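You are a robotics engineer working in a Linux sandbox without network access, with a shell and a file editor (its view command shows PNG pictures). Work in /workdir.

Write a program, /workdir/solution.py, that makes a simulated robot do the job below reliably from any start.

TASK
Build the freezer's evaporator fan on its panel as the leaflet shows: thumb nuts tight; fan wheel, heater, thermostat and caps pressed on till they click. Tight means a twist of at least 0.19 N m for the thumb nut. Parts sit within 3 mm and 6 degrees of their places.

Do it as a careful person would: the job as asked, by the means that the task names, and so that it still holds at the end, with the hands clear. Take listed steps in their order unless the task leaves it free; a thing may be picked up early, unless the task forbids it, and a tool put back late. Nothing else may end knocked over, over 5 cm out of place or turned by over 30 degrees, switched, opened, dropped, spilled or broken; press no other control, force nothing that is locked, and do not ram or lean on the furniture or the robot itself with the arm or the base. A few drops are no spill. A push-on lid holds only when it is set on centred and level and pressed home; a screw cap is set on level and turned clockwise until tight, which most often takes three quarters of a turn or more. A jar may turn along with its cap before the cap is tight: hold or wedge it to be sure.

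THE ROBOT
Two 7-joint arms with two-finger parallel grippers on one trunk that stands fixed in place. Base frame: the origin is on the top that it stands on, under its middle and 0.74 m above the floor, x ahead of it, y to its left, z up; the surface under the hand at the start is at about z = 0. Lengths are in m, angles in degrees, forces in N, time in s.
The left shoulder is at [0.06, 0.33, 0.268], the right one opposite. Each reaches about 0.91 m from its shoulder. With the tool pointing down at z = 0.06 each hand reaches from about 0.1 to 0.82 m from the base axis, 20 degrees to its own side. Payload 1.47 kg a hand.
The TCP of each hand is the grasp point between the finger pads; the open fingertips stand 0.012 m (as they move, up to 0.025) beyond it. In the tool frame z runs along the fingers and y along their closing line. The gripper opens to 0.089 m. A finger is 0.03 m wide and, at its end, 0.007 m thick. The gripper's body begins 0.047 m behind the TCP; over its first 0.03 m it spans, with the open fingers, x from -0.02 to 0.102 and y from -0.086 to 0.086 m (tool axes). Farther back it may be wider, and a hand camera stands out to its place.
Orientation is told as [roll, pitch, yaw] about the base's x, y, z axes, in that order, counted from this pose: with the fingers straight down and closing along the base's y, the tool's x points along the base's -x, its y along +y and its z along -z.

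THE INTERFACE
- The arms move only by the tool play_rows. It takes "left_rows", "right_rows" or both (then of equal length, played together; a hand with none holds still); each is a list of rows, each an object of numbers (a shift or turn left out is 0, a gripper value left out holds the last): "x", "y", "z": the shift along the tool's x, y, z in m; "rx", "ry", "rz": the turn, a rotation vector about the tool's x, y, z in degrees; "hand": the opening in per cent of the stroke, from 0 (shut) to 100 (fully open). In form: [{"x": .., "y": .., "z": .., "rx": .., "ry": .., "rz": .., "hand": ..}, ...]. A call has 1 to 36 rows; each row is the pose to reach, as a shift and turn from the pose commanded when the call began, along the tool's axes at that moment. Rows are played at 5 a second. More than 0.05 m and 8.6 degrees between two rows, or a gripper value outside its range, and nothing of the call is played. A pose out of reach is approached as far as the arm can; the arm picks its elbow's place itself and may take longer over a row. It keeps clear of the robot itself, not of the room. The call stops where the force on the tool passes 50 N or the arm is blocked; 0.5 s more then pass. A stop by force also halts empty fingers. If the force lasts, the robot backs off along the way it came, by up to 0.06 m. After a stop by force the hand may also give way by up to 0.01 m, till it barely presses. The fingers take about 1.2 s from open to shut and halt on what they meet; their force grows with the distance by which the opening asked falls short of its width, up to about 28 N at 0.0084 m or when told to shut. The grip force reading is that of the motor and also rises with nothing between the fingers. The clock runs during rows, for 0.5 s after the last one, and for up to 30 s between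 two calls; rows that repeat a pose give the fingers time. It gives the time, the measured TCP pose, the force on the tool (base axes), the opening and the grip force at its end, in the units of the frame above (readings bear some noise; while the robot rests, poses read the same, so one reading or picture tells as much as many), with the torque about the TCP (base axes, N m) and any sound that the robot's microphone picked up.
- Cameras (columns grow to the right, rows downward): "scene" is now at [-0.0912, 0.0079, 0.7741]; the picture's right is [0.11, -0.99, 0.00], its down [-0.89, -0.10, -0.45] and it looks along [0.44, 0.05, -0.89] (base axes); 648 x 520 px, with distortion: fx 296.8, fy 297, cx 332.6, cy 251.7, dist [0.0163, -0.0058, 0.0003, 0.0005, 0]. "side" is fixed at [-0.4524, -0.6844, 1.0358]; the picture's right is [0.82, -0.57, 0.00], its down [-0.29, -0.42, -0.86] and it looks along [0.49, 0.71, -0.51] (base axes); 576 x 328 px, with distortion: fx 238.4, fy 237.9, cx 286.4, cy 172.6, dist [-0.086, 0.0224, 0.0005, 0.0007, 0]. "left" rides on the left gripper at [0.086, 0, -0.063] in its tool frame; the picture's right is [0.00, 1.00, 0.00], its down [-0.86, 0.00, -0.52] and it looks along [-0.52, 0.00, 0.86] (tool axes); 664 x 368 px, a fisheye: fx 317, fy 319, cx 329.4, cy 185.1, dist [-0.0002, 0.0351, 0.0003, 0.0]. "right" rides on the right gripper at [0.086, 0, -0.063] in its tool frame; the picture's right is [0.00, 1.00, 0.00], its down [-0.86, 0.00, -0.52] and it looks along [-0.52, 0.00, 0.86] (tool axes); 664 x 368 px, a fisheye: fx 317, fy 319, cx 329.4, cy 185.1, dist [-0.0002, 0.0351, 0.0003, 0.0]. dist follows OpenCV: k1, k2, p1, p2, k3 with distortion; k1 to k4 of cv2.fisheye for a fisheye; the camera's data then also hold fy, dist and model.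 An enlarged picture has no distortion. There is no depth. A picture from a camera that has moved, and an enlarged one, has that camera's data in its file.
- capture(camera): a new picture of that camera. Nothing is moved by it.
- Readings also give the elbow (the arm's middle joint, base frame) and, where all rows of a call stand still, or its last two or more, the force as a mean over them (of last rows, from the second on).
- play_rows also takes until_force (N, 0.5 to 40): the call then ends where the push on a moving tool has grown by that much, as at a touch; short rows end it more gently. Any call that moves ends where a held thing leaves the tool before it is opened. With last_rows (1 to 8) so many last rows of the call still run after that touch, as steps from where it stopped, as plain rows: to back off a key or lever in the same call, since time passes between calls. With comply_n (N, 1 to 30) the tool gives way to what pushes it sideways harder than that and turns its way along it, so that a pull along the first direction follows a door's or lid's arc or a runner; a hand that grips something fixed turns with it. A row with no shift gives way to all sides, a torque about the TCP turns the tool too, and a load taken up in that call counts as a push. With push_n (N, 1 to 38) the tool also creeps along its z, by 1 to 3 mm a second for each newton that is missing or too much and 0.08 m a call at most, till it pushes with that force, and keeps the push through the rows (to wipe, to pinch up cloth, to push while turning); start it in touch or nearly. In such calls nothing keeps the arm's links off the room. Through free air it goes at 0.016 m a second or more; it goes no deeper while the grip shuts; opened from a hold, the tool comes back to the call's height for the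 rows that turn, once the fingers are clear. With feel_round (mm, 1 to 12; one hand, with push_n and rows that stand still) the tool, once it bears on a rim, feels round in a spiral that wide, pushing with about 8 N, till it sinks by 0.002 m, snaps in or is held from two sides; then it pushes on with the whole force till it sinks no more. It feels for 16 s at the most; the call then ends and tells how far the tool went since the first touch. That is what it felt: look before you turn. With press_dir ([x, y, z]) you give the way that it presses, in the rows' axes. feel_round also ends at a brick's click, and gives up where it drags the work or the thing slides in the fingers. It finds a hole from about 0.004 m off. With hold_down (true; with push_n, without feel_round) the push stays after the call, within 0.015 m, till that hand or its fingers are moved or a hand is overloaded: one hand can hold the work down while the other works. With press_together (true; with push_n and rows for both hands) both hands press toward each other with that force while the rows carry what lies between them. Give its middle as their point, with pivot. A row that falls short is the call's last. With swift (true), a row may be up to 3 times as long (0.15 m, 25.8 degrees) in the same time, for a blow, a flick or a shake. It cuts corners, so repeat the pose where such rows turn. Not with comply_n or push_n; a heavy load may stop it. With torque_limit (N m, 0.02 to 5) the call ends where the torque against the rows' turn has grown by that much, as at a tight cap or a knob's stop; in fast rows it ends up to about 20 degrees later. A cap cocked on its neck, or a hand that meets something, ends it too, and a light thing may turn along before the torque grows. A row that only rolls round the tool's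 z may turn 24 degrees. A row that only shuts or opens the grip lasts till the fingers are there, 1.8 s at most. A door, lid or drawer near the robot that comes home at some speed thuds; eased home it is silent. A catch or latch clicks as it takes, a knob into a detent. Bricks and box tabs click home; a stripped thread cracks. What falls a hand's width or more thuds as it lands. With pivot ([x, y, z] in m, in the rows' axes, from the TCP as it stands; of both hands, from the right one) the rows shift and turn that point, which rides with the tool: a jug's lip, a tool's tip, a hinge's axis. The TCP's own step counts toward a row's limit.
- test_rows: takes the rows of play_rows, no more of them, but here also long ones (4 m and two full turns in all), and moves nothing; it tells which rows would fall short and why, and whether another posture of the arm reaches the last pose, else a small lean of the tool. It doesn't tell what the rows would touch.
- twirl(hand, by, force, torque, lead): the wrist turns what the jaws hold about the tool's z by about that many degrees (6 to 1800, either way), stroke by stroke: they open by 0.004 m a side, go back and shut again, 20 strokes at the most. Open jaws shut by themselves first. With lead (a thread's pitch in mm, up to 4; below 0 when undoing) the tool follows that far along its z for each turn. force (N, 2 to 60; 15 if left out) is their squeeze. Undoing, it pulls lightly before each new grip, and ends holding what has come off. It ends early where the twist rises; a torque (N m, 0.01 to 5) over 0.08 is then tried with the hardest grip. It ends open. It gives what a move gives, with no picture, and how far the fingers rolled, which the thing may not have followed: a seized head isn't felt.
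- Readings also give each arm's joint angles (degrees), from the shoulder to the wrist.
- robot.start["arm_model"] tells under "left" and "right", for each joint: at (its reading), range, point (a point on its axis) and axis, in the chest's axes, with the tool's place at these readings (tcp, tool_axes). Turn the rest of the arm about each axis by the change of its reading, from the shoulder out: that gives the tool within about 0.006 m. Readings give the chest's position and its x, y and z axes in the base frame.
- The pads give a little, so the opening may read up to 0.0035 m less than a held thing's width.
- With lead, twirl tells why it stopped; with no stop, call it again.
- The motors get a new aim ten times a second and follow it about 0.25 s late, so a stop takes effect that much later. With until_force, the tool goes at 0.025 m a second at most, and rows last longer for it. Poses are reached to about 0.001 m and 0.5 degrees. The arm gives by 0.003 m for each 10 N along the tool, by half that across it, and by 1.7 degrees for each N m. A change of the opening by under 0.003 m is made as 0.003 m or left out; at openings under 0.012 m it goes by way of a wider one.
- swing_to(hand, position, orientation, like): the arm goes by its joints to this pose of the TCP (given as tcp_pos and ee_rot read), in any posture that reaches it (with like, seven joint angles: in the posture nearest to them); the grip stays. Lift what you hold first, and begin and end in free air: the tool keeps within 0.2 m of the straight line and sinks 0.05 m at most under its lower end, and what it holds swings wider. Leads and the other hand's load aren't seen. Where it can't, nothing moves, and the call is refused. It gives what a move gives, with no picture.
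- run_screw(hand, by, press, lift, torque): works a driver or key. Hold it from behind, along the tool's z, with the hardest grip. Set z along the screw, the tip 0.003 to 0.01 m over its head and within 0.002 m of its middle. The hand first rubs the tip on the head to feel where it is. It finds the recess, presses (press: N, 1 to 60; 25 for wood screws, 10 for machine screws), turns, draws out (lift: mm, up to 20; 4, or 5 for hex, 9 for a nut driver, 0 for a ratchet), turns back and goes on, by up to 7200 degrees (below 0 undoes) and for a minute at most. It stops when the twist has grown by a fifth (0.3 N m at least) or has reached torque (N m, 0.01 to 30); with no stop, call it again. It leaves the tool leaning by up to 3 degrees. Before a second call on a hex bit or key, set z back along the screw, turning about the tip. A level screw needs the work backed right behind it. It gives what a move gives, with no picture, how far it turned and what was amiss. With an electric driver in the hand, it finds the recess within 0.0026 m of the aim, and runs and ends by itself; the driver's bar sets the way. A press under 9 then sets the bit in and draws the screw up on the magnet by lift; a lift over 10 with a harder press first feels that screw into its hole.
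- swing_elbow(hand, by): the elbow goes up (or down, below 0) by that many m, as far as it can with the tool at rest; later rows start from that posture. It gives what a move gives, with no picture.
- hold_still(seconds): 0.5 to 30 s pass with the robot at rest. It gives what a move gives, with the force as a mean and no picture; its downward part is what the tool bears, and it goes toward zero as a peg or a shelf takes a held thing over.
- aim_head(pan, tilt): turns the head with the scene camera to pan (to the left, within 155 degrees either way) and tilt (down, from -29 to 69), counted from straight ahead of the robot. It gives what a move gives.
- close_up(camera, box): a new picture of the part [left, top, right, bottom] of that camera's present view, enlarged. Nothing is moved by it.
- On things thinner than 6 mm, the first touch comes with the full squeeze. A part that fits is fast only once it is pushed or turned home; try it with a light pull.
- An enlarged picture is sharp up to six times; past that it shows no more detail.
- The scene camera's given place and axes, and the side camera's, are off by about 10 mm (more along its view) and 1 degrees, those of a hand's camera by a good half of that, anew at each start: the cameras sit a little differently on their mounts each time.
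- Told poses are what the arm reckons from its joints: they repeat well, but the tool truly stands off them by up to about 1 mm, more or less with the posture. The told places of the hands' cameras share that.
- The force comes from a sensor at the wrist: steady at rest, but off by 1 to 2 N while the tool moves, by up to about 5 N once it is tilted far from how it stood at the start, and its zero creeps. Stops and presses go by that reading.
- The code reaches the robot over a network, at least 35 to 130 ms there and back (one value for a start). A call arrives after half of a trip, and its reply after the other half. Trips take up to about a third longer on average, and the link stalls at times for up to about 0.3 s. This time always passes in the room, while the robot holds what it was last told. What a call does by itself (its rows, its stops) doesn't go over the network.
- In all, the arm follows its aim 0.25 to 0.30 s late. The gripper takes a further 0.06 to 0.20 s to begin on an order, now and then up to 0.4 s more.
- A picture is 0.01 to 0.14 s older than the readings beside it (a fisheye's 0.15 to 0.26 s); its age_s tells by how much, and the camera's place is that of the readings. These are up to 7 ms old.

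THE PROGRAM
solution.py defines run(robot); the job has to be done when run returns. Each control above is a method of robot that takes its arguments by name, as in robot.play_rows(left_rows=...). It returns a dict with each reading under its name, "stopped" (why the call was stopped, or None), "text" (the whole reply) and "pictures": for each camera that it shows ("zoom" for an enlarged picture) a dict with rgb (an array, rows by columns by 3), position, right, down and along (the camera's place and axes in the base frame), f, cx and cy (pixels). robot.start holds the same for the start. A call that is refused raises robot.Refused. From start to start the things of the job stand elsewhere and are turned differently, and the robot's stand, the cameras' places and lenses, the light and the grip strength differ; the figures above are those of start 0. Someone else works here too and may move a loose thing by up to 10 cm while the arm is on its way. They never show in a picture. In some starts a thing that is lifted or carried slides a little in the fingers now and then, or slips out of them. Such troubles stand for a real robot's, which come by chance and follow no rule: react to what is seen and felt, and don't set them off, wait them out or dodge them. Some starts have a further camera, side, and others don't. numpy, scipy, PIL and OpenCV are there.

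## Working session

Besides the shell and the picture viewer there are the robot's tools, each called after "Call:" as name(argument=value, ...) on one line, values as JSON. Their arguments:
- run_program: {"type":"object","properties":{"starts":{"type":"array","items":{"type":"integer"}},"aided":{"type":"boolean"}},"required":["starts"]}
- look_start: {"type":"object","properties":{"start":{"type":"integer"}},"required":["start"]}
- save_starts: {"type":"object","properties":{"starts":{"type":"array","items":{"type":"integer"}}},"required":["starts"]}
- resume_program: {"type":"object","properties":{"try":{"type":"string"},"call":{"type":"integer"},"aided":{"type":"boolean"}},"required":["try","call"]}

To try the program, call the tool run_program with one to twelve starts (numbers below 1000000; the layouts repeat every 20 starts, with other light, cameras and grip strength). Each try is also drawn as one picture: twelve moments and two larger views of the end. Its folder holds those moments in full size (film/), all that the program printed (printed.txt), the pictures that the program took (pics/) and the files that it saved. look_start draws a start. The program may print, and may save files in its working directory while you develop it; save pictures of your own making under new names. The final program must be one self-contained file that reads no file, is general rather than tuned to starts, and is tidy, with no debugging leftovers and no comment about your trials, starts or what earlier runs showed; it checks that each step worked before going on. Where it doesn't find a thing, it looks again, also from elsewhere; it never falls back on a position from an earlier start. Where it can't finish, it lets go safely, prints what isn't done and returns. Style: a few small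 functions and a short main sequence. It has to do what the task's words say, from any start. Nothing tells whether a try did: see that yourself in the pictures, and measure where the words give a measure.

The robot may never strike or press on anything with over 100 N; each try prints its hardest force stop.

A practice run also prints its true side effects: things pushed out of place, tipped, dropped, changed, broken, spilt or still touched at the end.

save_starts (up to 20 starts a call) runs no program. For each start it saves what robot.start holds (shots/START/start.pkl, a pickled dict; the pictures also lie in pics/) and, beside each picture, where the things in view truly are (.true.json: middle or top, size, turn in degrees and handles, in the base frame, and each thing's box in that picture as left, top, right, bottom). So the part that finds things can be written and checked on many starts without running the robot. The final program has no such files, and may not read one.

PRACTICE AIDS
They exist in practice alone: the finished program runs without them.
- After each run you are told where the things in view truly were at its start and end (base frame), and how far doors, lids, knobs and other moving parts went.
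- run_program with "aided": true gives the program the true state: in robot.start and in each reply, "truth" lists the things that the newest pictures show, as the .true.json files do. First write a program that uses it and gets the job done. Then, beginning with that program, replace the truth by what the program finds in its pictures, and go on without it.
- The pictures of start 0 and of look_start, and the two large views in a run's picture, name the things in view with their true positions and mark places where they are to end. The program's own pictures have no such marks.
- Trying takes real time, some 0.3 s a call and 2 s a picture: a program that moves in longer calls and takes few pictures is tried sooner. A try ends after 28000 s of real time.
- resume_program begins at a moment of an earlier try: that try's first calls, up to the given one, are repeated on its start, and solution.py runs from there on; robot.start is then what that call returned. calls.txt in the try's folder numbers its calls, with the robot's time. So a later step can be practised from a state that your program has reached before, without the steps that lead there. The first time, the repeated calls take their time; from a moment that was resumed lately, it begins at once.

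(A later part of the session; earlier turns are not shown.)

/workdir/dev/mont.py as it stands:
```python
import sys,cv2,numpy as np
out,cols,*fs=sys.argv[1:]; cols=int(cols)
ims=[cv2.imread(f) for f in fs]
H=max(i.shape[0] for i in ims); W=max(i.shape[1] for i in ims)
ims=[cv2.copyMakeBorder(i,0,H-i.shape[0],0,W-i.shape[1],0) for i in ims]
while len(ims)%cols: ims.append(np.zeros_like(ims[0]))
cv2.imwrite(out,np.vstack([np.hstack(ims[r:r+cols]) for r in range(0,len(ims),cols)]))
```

```bash
cd /workdir; ls runs | tail -30; cat dev/lg.sh dev/res.py dev/lib.py dev/ed.py; grep -h -i "left the\|no longer in\|slip\|thud" runs/0*/log.txt | cut -c1-330 | head -40
```

```text
026_start0
026_start1
026_start4
026_start5
027_start0
027_start1
027_start2
027_start4
027_start6
027_start7
028_start10
028_start11
028_start12
028_start2
028_start6
028_start7
028_start8
028_start9
029_start13
029_start14
029_start15
029_start16
029_start17
029_start18
029_start19
029_start21
029_start22
029_start27
029_start28
029_start31
#!/bin/sh
# lg.sh run from to : compact log between call numbers
awk -v a=$2 -v b=$3 '{n=substr($1,2)+0; if(n>=a&&n<=b) print}' /workdir/runs/$1/log.txt | sed 's/  */ /g; s/play_rows //; s/ [0-9]*s\]/]/; s/\[ /[/g; s/{.until_force.: \([0-9]*\)}/uf\1/; s/stopped in row \([0-9]*\) ([a-z]* hand):/r\1/; s/PANEL_DETAILS/P/; s/left //; s/right //' | cut -c1-${4:-150}
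import sys,pickle,base64,zlib,subprocess
f,*exp=sys.argv[1:]
s=pickle.load(open(f,'rb')); s=s.get('state',s)
subprocess.run(['sh','dev/mk.sh',*exp])
open('solution.py','a').write('\nSTATE = pickle.loads(zlib.decompress(base64.b64decode(%r)))\n'%base64.b64encode(zlib.compress(pickle.dumps(s))))
print('call',s['calls'],'done',s['done'])
import glob,pickle,os
for _f in sorted(glob.glob('/workdir/src/[a-z]_*.py')): exec(compile(open(_f).read(),_f,'exec'))
np.set_printoptions(precision=2,suppress=True,linewidth=200)
def told(p):
    T=np.eye(4); T[:3,:3]=Rotation.from_matrix(np.c_[p['right'],p['down'],p['along']]).as_matrix(); T[:3,3]=np.array(p['position'])*1000; return T
def toolpose(st,h):
    T=np.eye(4); T[:3,:3]=Rotation.from_euler('xyz',st[h+'_ee_rot'],degrees=True).as_matrix()@np.diag([-1.,1,-1]); T[:3,3]=np.array(st[h+'_tcp_pos'])*1000; return T
def draw(view,items,up=2,step=1.5,img=None):
    im=cv2.resize(view.rgb[...,::-1].astype(np.uint8),None,fx=up,fy=up,interpolation=cv2.INTER_CUBIC) if img is None else img
    for k,(s,T) in enumerate(items):
        P,px,n=view.edges(s,T,step,[it for j,it in enumerate(items) if j!=k])
        if not len(P): continue
        off,st=view.nearest_edges(px,n,2.5)
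        for p,o,t in zip(px,off,st):
            cv2.circle(im,tuple(np.round(((p+.5)*up-.5)*16).astype(int)),12,(0,255,0) if t>0 and abs(o)<1.3 else (0,0,255),-1,cv2.LINE_AA,4)
    return im
def mont(out,ims,cols):
    ims=list(ims)
    while len(ims)%cols: ims.append(np.zeros_like(ims[0]))
    cv2.imwrite(out,np.vstack([np.hstack(ims[r:r+cols]) for r in range(0,len(ims),cols)]))
def refine(model,th,free,V,Ts,slack,reaches=(3,2,1.5,1,.7,.5,.4,.4),others=lambda i:(),shared=False,stepmm=1.5,thprior=3.):
    """joint fit of model numbers and poses"""
    th=dict(th); Ts=[T.copy() for T in Ts]; T0=[T.copy() for T in Ts]; nf=len(free); nv=1 if shared else len(V)
    for reach in reaches:
        H=np.zeros((nf+6*nv,)*2); g=np.zeros(nf+6*nv); S=model(th); Sd=[model({**th,k:th[k]+1e-4}) for k in free]; hits=[]
        for i,(v,T) in enumerate(zip(V,Ts)):
            eye=moved(inverse(T),v.camera[:3,3]); P,Dn=S.edges(eye,stepmm)
            ok=~S.hides(P,eye,-.2); ok[ok]=v.shows(moved(T,P[ok]),others(i))
            X=moved(T,P[ok]); px,dep=v.project(X); al=unit(v.project(X+.1*Dn[ok]@T[:3,:3].T)[0]-px); n=np.c_[-al[:,1],al[:,0]]
            span=max(2.5,reach*v.lens[0,0]/np.median(dep)); off,st=v.nearest_edges(px,n,span)
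            pull=np.array([((v.project(X+.01*a)[0]-px)*n).sum(1)/.01 for a in np.eye(3)]).T
            J=np.zeros((len(X),nf+6*nv)); o=nf+(0 if shared else 6*i)
            J[:,o:o+6]=np.c_[pull,np.radians(np.cross(X-T[:3,3],pull))]
            for k,s in enumerate(Sd):
                P2=s.edges(eye,stepmm)[0]
                if len(P2)==len(P): J[:,k]=(((P2-P)[ok]@T[:3,:3].T)*pull).sum(1)/1e-4
            w=np.minimum(st/8,1)/(1+(off/(.35*span))**2)/(.6*span)**2
            H+=J.T@(J*w[:,None]); g+=J.T@(w*off); hits.append(((st>0)&(abs(off)<1.3)).mean())
        H[:nf,:nf]+=np.eye(nf)/thprior**2
        for i in range(nv):
            o=nf+6*i; pr=np.diag(1/np.square(np.array(slack,float))); H[o:o+6,o:o+6]+=pr
            g[o:o+6]-=pr@np.r_[Ts[i][:3,3]-T0[i][:3,3],as_vector(Ts[i]@inverse(T0[i]))[3:]]
        d=np.linalg.solve(H,g)
        for k,key in enumerate(free): th[key]+=d[k]
        for i in range(len(V)):
            o=nf+(0 if shared else 6*i); F=pose(Ts[i][:3,3]); Ts[i]=F@pose(d[o:o+3],d[o+3:o+6])@inverse(F)@Ts[i]
    sd=np.sqrt(np.diag(np.linalg.inv(H)))
    print(', '.join(f'{k}={th[k]:.2f}({s:.2f})' for k,s in zip(free,sd))); print('hits',np.round(hits,2))
    return th,Ts
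_dbg=open('/workdir/dev/debug.py').read(); exec(_dbg[_dbg.index('def _unpack'):_dbg.index('def dump_state')])
def load(f):
    d=pickle.load(open(f,'rb')); L=d['lens']; st=d['state']
    b=Bench(); vars(b).update(_unpack(st['bench'])); hs=[_unpack(h) for h in st['hands']]
    h=min(hs,key=lambda h:apart(h['aim'],d['tool']))
    gap=max(d['gap'],h['part'].width) if h['part'] else d['gap']
    v=View(dict(rgb=cv2.imdecode(d['png'],1)[...,::-1],f=L[0,0],cx=L[0,2],cy=L[1,2]),d['camera'],[(Shape(bulk=gripper(gap)[:10]),d['tool'])])
    v.tool,v.bench,v.hand,v.file,v.gap=d['tool'],b,h,f,d['gap']
    v.held=[(h['part'].shape,d['tool']@h['held'])] if h['part'] else []
    return v
def logged(runs,pat):
    import re
    out=[]
    for r in runs:
        for l in open(f'/workdir/runs/{r}/log.txt'):
            m=re.match(r'\[(\d+) \d+s\]\s+fit (%s) ([\d.]+)/(\d+) \[(.*?)\]'%pat,l)
            if m and os.path.exists(f'/workdir/runs/{r}/v{int(m[1]):04d}.pkl'):
                x=np.array(m[5].split(),float); out.append((f'/workdir/runs/{r}/v{int(m[1]):04d}.pkl',pose(x[:3],x[3:]),float(m[3])))
    return out
def sub(f,a,b,n=1):
    f='/workdir/'+f; s=open(f).read(); assert s.count(a)>=1,(f,a); assert n!=1 or s.count(a)==1,(f,a,s.count(a)); open(f,'w').write(s.replace(a,b))
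[88 168s] play_rows left  [311.2 432.9  34.5] [0.0, 0.1, -165.1] F [0.3, -0.6, 0.1] gap 25.2  stopped in row 1 (left hand): the held thing left the tool; the commanded pose is now the measured one
[88 168s] play_rows left  [311.8 433.1  35.5] [0.1, 0.1, -165.0] F [0.1, -0.6, -0.1] gap 24.4  stopped in row 2 (left hand): the held thing left the tool; the commanded pose is now the measured one
[88 168s] play_rows left  [311.8 432.4  35.2] [0.1, 0.1, -164.9] F [0.1, -0.8, 0.0] gap 26.8  stopped in row 1 (left hand): the held thing left the tool
[147 238s] play_rows left  [318.9 375.8  35.4] [-0.1, 0.1, -165.1] F [0.1, -0.6, -0.2] gap 23.2  stopped in row 1 (left hand): the held thing left the tool
[446 1013s] play_rows right {'until_force': 6} [223.2 148.3 142.5] [-0.7, 0.0, -71.2] F [0.0, 0.1, 1.6] gap 14.9  stopped in row 9 (right hand): the held thing left the tool
[464 1038s] play_rows right  [ 250.2 -378.9   31.5] [0.1, 0.0, 75.0] F [0.2, -0.7, -0.2] gap 16.4  stopped in row 1 (right hand): the held thing left the tool
[545 1152s] play_rows right  [ 238.3 -331.8   31.8] [0.0, 0.0, 29.9] F [0.0, -0.4, -0.2] gap 20.8  stopped in row 1 (right hand): the held thing left the tool
[111 197s] PRINT bush: the part slipped out of the fingers
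[127 218s] PRINT bush: the part slipped out of the fingers
[144 247s] PRINT bush: the part slipped out of the fingers
[161 276s] PRINT bush: the part slipped out of the fingers
[178 304s] PRINT bush: the part slipped out of the fingers
[195 334s] PRINT bush: the part slipped out of the fingers
[212 365s] PRINT bush: the part slipped out of the fingers
[229 395s] PRINT bush: the part slipped out of the fingers
[118 218s] PRINT bush: the part slipped out of the fingers
[123 226s] play_rows left  [324.8 437.4 244.7] [-0.2, -0.1, -164.9] F [0.5, 0.2, 0.2] gap 35.3  heard: thud
[149 258s] PRINT bush: the part slipped out of the fingers
[142 235s] PRINT bush: the part slipped out of the fingers
[625 1251s] PRINT grommet: the part slipped out of the fingers
[492 1033s] play_rows right {'until_force': 9} [ 249.6 -359.3   33.2] [0.0, 0.1, 15.1] F [-0.9, 0.6, 0.9] gap 16.4  stopped in row 1 (right hand): the held thing left the tool
[685 1374s] PRINT grommet: the part slipped out of the fingers
[746 1469s] play_rows right  [ 426.5 -239.3  242.8] [0.0, 0.2, -165.4] F [-0.2, -0.3, 0.2] gap 0.0  heard: thud stopped in row 6 (right hand): the held thing left the tool
[746 1469s] PRINT guard: the part slipped out of the fingers
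[203 313s] PRINT bush: the part slipped out of the fingers
[237 371s] PRINT bush: the part slipped out of the fingers
[271 429s] PRINT bush: the part slipped out of the fingers
[305 487s] PRINT bush: the part slipped out of the fingers
[339 544s] PRINT bush: the part slipped out of the fingers
[373 602s] PRINT bush: the part slipped out of the fingers
[407 660s] PRINT bush: the part slipped out of the fingers
[441 717s] PRINT bush: the part slipped out of the fingers
[536 1145s] play_rows right  [ 238.2 -316.7   31.6] [-0.1, -0.1, -15.1] F [0.4, 0.2, -0.6] gap 15.7  stopped in row 1 (right hand): the held thing left the tool
[202 335s] play_rows left {'until_force': 9} [318.2 445.8  37.3] [0.1, 0.1, -165.0] F [-0.3, 0.1, 0.2] gap 23.6  stopped in row 1 (left hand): the held thing left the tool
[548 1102s] play_rows right {'until_force': 9} [ 345.9 -336.3   36.6] [0.2, -0.1, 179.8] F [0.2, 0.4, 0.3] gap 16.4  stopped in row 2 (right hand): the held thing left the tool
[447 978s] play_rows right {'until_force': 9} [ 314.  -359.5   33.3] [0.0, 0.1, -165.0] F [-0.2, -0.7, -0.8] gap 14.8  stopped in row 1 (right hand): the held thing left the tool
[470 1016s] play_rows right {'until_force': 9} [ 349.8 -339.8   34.2] [0.0, 0.0, 165.1] F [-0.3, -0.8, 0.4] gap 15.0  stopped in row 1 (right hand): the held thing left the tool
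[514 1067s] play_rows right {'until_force': 9} [ 190.3 -301.9   33.6] [0.0, 0.2, -29.9] F [-0.8, -0.7, 0.3] gap 16.3  stopped in row 1 (right hand): the held thing left the tool
[496 1096s] play_rows right  [ 271.8 -340.9   30.6] [-0.1, 0.0, 75.0] F [-0.3, 0.0, -0.3] gap 16.7  stopped in row 1 (right hand): the held thing left the tool
[555 1142s] swing_to right  [444.3  65.5 250.8] [-0.2, -0.9, -139.3] F [-5.3, 4.3, 0.1] gap 14.4 [45 16  1 93  0 72  5] stopped (right hand): the held thing left the tool
```

```bash
cd /workdir; grep -H -i "left the tool\|thud" runs/02[6-9]*/log.txt | sed 's/  */ /g; s/; the comm.*//' | cut -c6-230; python3 dev/stats.py 029 | tail -50
```

```text
027_start0/log.txt:[492 1033s] play_rows right {'until_force': 9} [ 249.6 -359.3 33.2] [0.0, 0.1, 15.1] F [-0.9, 0.6, 0.9] gap 16.4 stopped in row 1 (right hand): the held thing left the tool
027_start1/log.txt:[746 1469s] play_rows right [ 426.5 -239.3 242.8] [0.0, 0.2, -165.4] F [-0.2, -0.3, 0.2] gap 0.0 heard: thud stopped in row 6 (right hand): the held thing left the tool
027_start4/log.txt:[536 1145s] play_rows right [ 238.2 -316.7 31.6] [-0.1, -0.1, -15.1] F [0.4, 0.2, -0.6] gap 15.7 stopped in row 1 (right hand): the held thing left the tool
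027_start7/log.txt:[202 335s] play_rows left {'until_force': 9} [318.2 445.8 37.3] [0.1, 0.1, -165.0] F [-0.3, 0.1, 0.2] gap 23.6 stopped in row 1 (left hand): the held thing left the tool
028_start12/log.txt:[548 1102s] play_rows right {'until_force': 9} [ 345.9 -336.3 36.6] [0.2, -0.1, 179.8] F [0.2, 0.4, 0.3] gap 16.4 stopped in row 2 (right hand): the held thing left the tool
028_start6/log.txt:[447 978s] play_rows right {'until_force': 9} [ 314. -359.5 33.3] [0.0, 0.1, -165.0] F [-0.2, -0.7, -0.8] gap 14.8 stopped in row 1 (right hand): the held thing left the tool
028_start9/log.txt:[470 1016s] play_rows right {'until_force': 9} [ 349.8 -339.8 34.2] [0.0, 0.0, 165.1] F [-0.3, -0.8, 0.4] gap 15.0 stopped in row 1 (right hand): the held thing left the tool
028_start9/log.txt:[514 1067s] play_rows right {'until_force': 9} [ 190.3 -301.9 33.6] [0.0, 0.2, -29.9] F [-0.8, -0.7, 0.3] gap 16.3 stopped in row 1 (right hand): the held thing left the tool
029_start13/log.txt:[496 1096s] play_rows right [ 271.8 -340.9 30.6] [-0.1, 0.0, 75.0] F [-0.3, 0.0, -0.3] gap 16.7 stopped in row 1 (right hand): the held thing left the tool
029_start16/log.txt:[555 1142s] swing_to right [444.3 65.5 250.8] [-0.2, -0.9, -139.3] F [-5.3, 4.3, 0.1] gap 14.4 [45 16 1 93 0 72 5] stopped (right hand): the held thing left the tool
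029_start19/log.txt:[231 395s] play_rows left [274.3 549.2 242.3] [0.1, 0.1, -84.9] F [-0.2, -0.5, 0.2] gap 0.0 heard: thud stopped in row 6 (left hand): the held thing left the tool
029_start19/log.txt:[704 1361s] play_rows right [368.1 -15.4 245.1] [0.0, 2.9, 104.8] F [0.4, -0.5, 0.3] gap 24.3 heard: thud, thud
029_start22/log.txt:[506 1082s] play_rows right {'until_force': 6} [338.2 113.8 165.2] [-0.3, -0.4, -134.4] F [0.2, 0.4, 1.3] gap 14.8 stopped in row 8 (right hand): the held thing left the tool
029_start22/log.txt:[519 1107s] play_rows right [ 295.2 -334.6 244.9] [-0.4, -0.3, 165.1] F [0.1, 0.2, -0.3] gap 25.2 heard: thud
029_start22/log.txt:[623 1266s] play_rows right {'until_force': 6} [363.1 -13.8 164.3] [0.0, 0.4, 170.4] F [-1.0, 0.1, 2.2] gap 14.4 stopped in row 3 (right hand): the held thing left the tool
029_start22/log.txt:[636 1299s] play_rows right [368.5 -14.2 125.3] [0.7, 5.9, 170.4] F [-0.4, 0.3, -0.4] gap 21.6 heard: thud
029_start22/log.txt:[685 1383s] play_rows right [ 318.6 -386.4 30.2] [0.1, 0.2, 89.9] F [0.1, 0.2, 0.0] gap 14.8 stopped in row 1 (right hand): the held thing left the tool
029_start27/log.txt:[137 254s] play_rows left [358.4 306.6 244.9] [-0.3, 0.1, 96.3] F [-0.5, -0.5, 0.3] gap 0.0 stopped in row 5 (left hand): the held thing left the tool
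029_start13 tilt [0.15, 0.31]; 029_start14 tilt [0.19, 0.32]; 029_start15 tilt [0.15, 0.28]; 029_start16 tilt [0.13, 0.27]; 029_start17 tilt [0.08, 0.15]; 029_start18 tilt [0.12, 0.41]; 029_start19 tilt [0.13, 0.25]; 029_start21 tilt [0.11, 0.17]; 029_start22 tilt [0.08, 0.22]; 029_start27 tilt [0.08, 0.16]; 029_start28 tilt [0.08, 0.18]; 029_start31 tilt [0.1, 0.21]; 
spacer     n=24 held z 4.34±0.19 dz -0.16 share 0.89 min 0.73| seated z -0.01 toolx 0.00 y -0.11 | H [-0.6  0.4  0.8]
bush       n=23 held z 3.23±0.36 dz -0.48 share 0.86 min 0.80| seated z -0.17 toolx 0.03 y 0.14 | H [-1.9  0.4  1.5]
motor      n=12 held z 6.71±0.24 dz 0.15 share 0.74 min 0.66| seated z -0.35 toolx -0.17 y -0.02 | H [-0.7 -0.5 -0.4 -0.4 -0.4 -0.4 -0.3  0.   0.1  0.1  0.5]
strap      n=11 held z 4.02±0.27 dz 0.06 share 0.90 min 0.86| seated z 0.31 toolx 0.49 y 0.23 | H [-0.  -0.  -0.   0.1  0.1  0.2  0.2  0.2  0.3  0.3  0.3]
thumb nut  n=23 held z 3.79±0.21 dz 0.51 share 0.99 min 0.94| seated z 1.44 toolx -0.37 y 0.03 | H [5.2 6.  6.3]
fan wheel  n=11 held z 4.16±0.19 dz -0.04 share 0.84 min 0.78| seated z -0.26 toolx 1.00 y -0.41 | H [-1.5 -1.5 -0.7 -0.7 -0.7 -0.7 -0.6 -0.4 -0.3 -0.2 -0.1]
thermostat n=23 held z 5.44±1.61 dz 0.10 share 0.85 min 0.77| seated z 0.36 toolx -0.20 y 0.11 | H [-1.9 12.6 13.4]
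heater     n=10 held z 10.93±0.17 dz 0.26 share 0.85 min 0.82| seated z -0.10 toolx 0.38 y -0.02 | H [-0.4 -0.3 -0.3 -0.2 -0.2 -0.1 -0.1 -0.   0.1  0.2]
grommet    n=40 held z 3.33±1.45 dz -0.42 share 0.87 min 0.57| seated z 0.10 toolx 0.12 y 0.00 | H [-4.8  0.6 25.5]
guard      n=8 held z 4.56±0.31 dz -0.36 share 0.69 min 0.63| seated z 0.12 toolx 0.49 y -0.08 | H [-0.8 -0.5 -0.5 -0.4 -0.4 -0.3 -0.2 -0.2]
cap        n=32 held z 4.19±0.20 dz -0.30 share 0.90 min 0.82| seated z 0.16 toolx 0.32 y 0.10 | H [-0.9 -0.2  0.2]
```

```bash
cd /workdir; sh dev/lg.sh 029_start27 125 150 170; ls runs/029_start27/v01[3-5]*.jpg; python3 dev/mont.py viz/a.png 2 $(ls runs/029_start27/v01[3-5]*.jpg | head -4)
```

```text
[125] fit bush 0.99/254 [391.77 43.87 11.94 -0.08 -0.18 -9.68] d [0.49 -0.33 0.08 -0.11 -0.16 0. ]
[125] SEATED bush [0.54 -0.25 0.08 -0.08 -0.18 0. ] tool [0.54 0.25 -0.08]
[126] [390.9 44.6 244.7] [-0.1, 0.2, 170.4] F [0.0, -0.5, 0.3] gap 29.7 
[126] ===== 3 motor
[127] swing_to [359.1 305.5 245.2] [-0.1, 0.1, 96.3] F [-0.3, -0.7, 0.5] gap 29.7 [5 -35 0 145 0 70 -79]
[130] [359.3 305.2 245.3] [-0.1, 0.0, 96.3] F [-0.3, -0.7, 0.4] gap 13.6 
[131] [358.9 306.2 125.1] [-0.1, 0.0, 96.3] F [-0.1, -0.6, 0.6] gap 13.6 
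[132] fit motor 0.70/697 [359.27 306.64 6.52 -0.03 0.08 -83.81] d [0.12 0.52 -0.35 0.05 0.03 -0.19]
[133] uf6 [359.2 306.9 84.9] [-0.1, 0.0, 96.3] F [-0.1, -0.6, 0.3] gap 13.6 
[134] [359.3 306.9 85. ] [-0.2, 0.0, 96.3] F [0.3, -0.7, 0.5] gap 4.8 
[135] fit motor 0.77/484 [359.11 306.29 6.66 -0.27 0.05 -83.74] d [-0.16 -0.35 0.14 -0.18 0.12 0.07]
[136] uf9 [359.2 306.3 104.9] [0.0, 0.0, 96.3] F [-0.2, -0.6, -3.5] gap 4.8 
[137] [358.4 306.6 244.9] [-0.3, 0.1, 96.3] F [-0.5, -0.5, 0.3] gap 0.0 r5 the held thing left the tool
[137] PRINT motor: the part slipped out of the fingers
[139] [358.3 306.6 244.9] [-0.3, 0.1, 96.3] F [-0.3, -0.8, 0.5] gap 14.0 
[140] swing_to [391.2 44.2 245.4] [0.0, 0.2, -169.5] F [-0.2, -0.5, 0.3] gap 14.0 [35 -7 5 122 0 65 51]
[142] fit P 0.76/709 [391.41 44.49 0.61 0.05 0.07 -169.69] d [-0.41 -0.16 0.1 -0.09 0.2 0.02]
[143] [390.7 44.2 129.7] [0.0, 0.2, -169.6] F [-0.3, -0.8, 0.4] gap 14.0 
[144] uf5 [390.7 44.3 120.8] [0.0, 0.2, -169.6] F [-0.4, -0.6, 0.6] gap 14.0 
[145] fit P 0.81/557 [391.28 43.92 -0.22 0. -0.05 -169.75] d [-0.13 -0.57 -0.83 -0.09 0.02 -0.06]
[146] fit motor 0.16/676 [391.73 43.97 21.34 1.16 -0.97 -169.26] d [0.45 0.04 4.56 -0.54 -0.83 0.49]
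[146] fit motor 0.15/670 [394.3 44.18 19.12 2.6 -1.05 -169.88] d [3.03 0.25 2.34 -0.51 -1.8 -0.15]
[146] SEATED motor none
[146] PRINT motor: the part is not on its seat
[147] [391.2 44.3 245.1] [0.1, 0.2, -169.5] F [-0.1, -0.9, 0.2] gap 14.0 
[148] swing_to [330. 330.4 245. ] [0.0, 0.1, 90.3] F [-0.2, -0.8, 0.5] gap 14.0 [1 -42 -1 149 -1 72 -89]
[150] swing_to [330. 460.2 244.9] [0.0, 0.2, 90.3] F [-0.4, -0.7, 0.4] gap 14.0 [-24 -35 -2 145 -1 70 -115]
runs/029_start27/v0132.jpg
runs/029_start27/v0135.jpg
runs/029_start27/v0138.jpg
runs/029_start27/v0142.jpg
runs/029_start27/v0145.jpg
runs/029_start27/v0146.jpg
runs/029_start27/v0149.jpg
runs/029_start27/v0151.jpg
runs/029_start27/v0153.jpg
runs/029_start27/v0155.jpg
runs/029_start27/v0157.jpg
```

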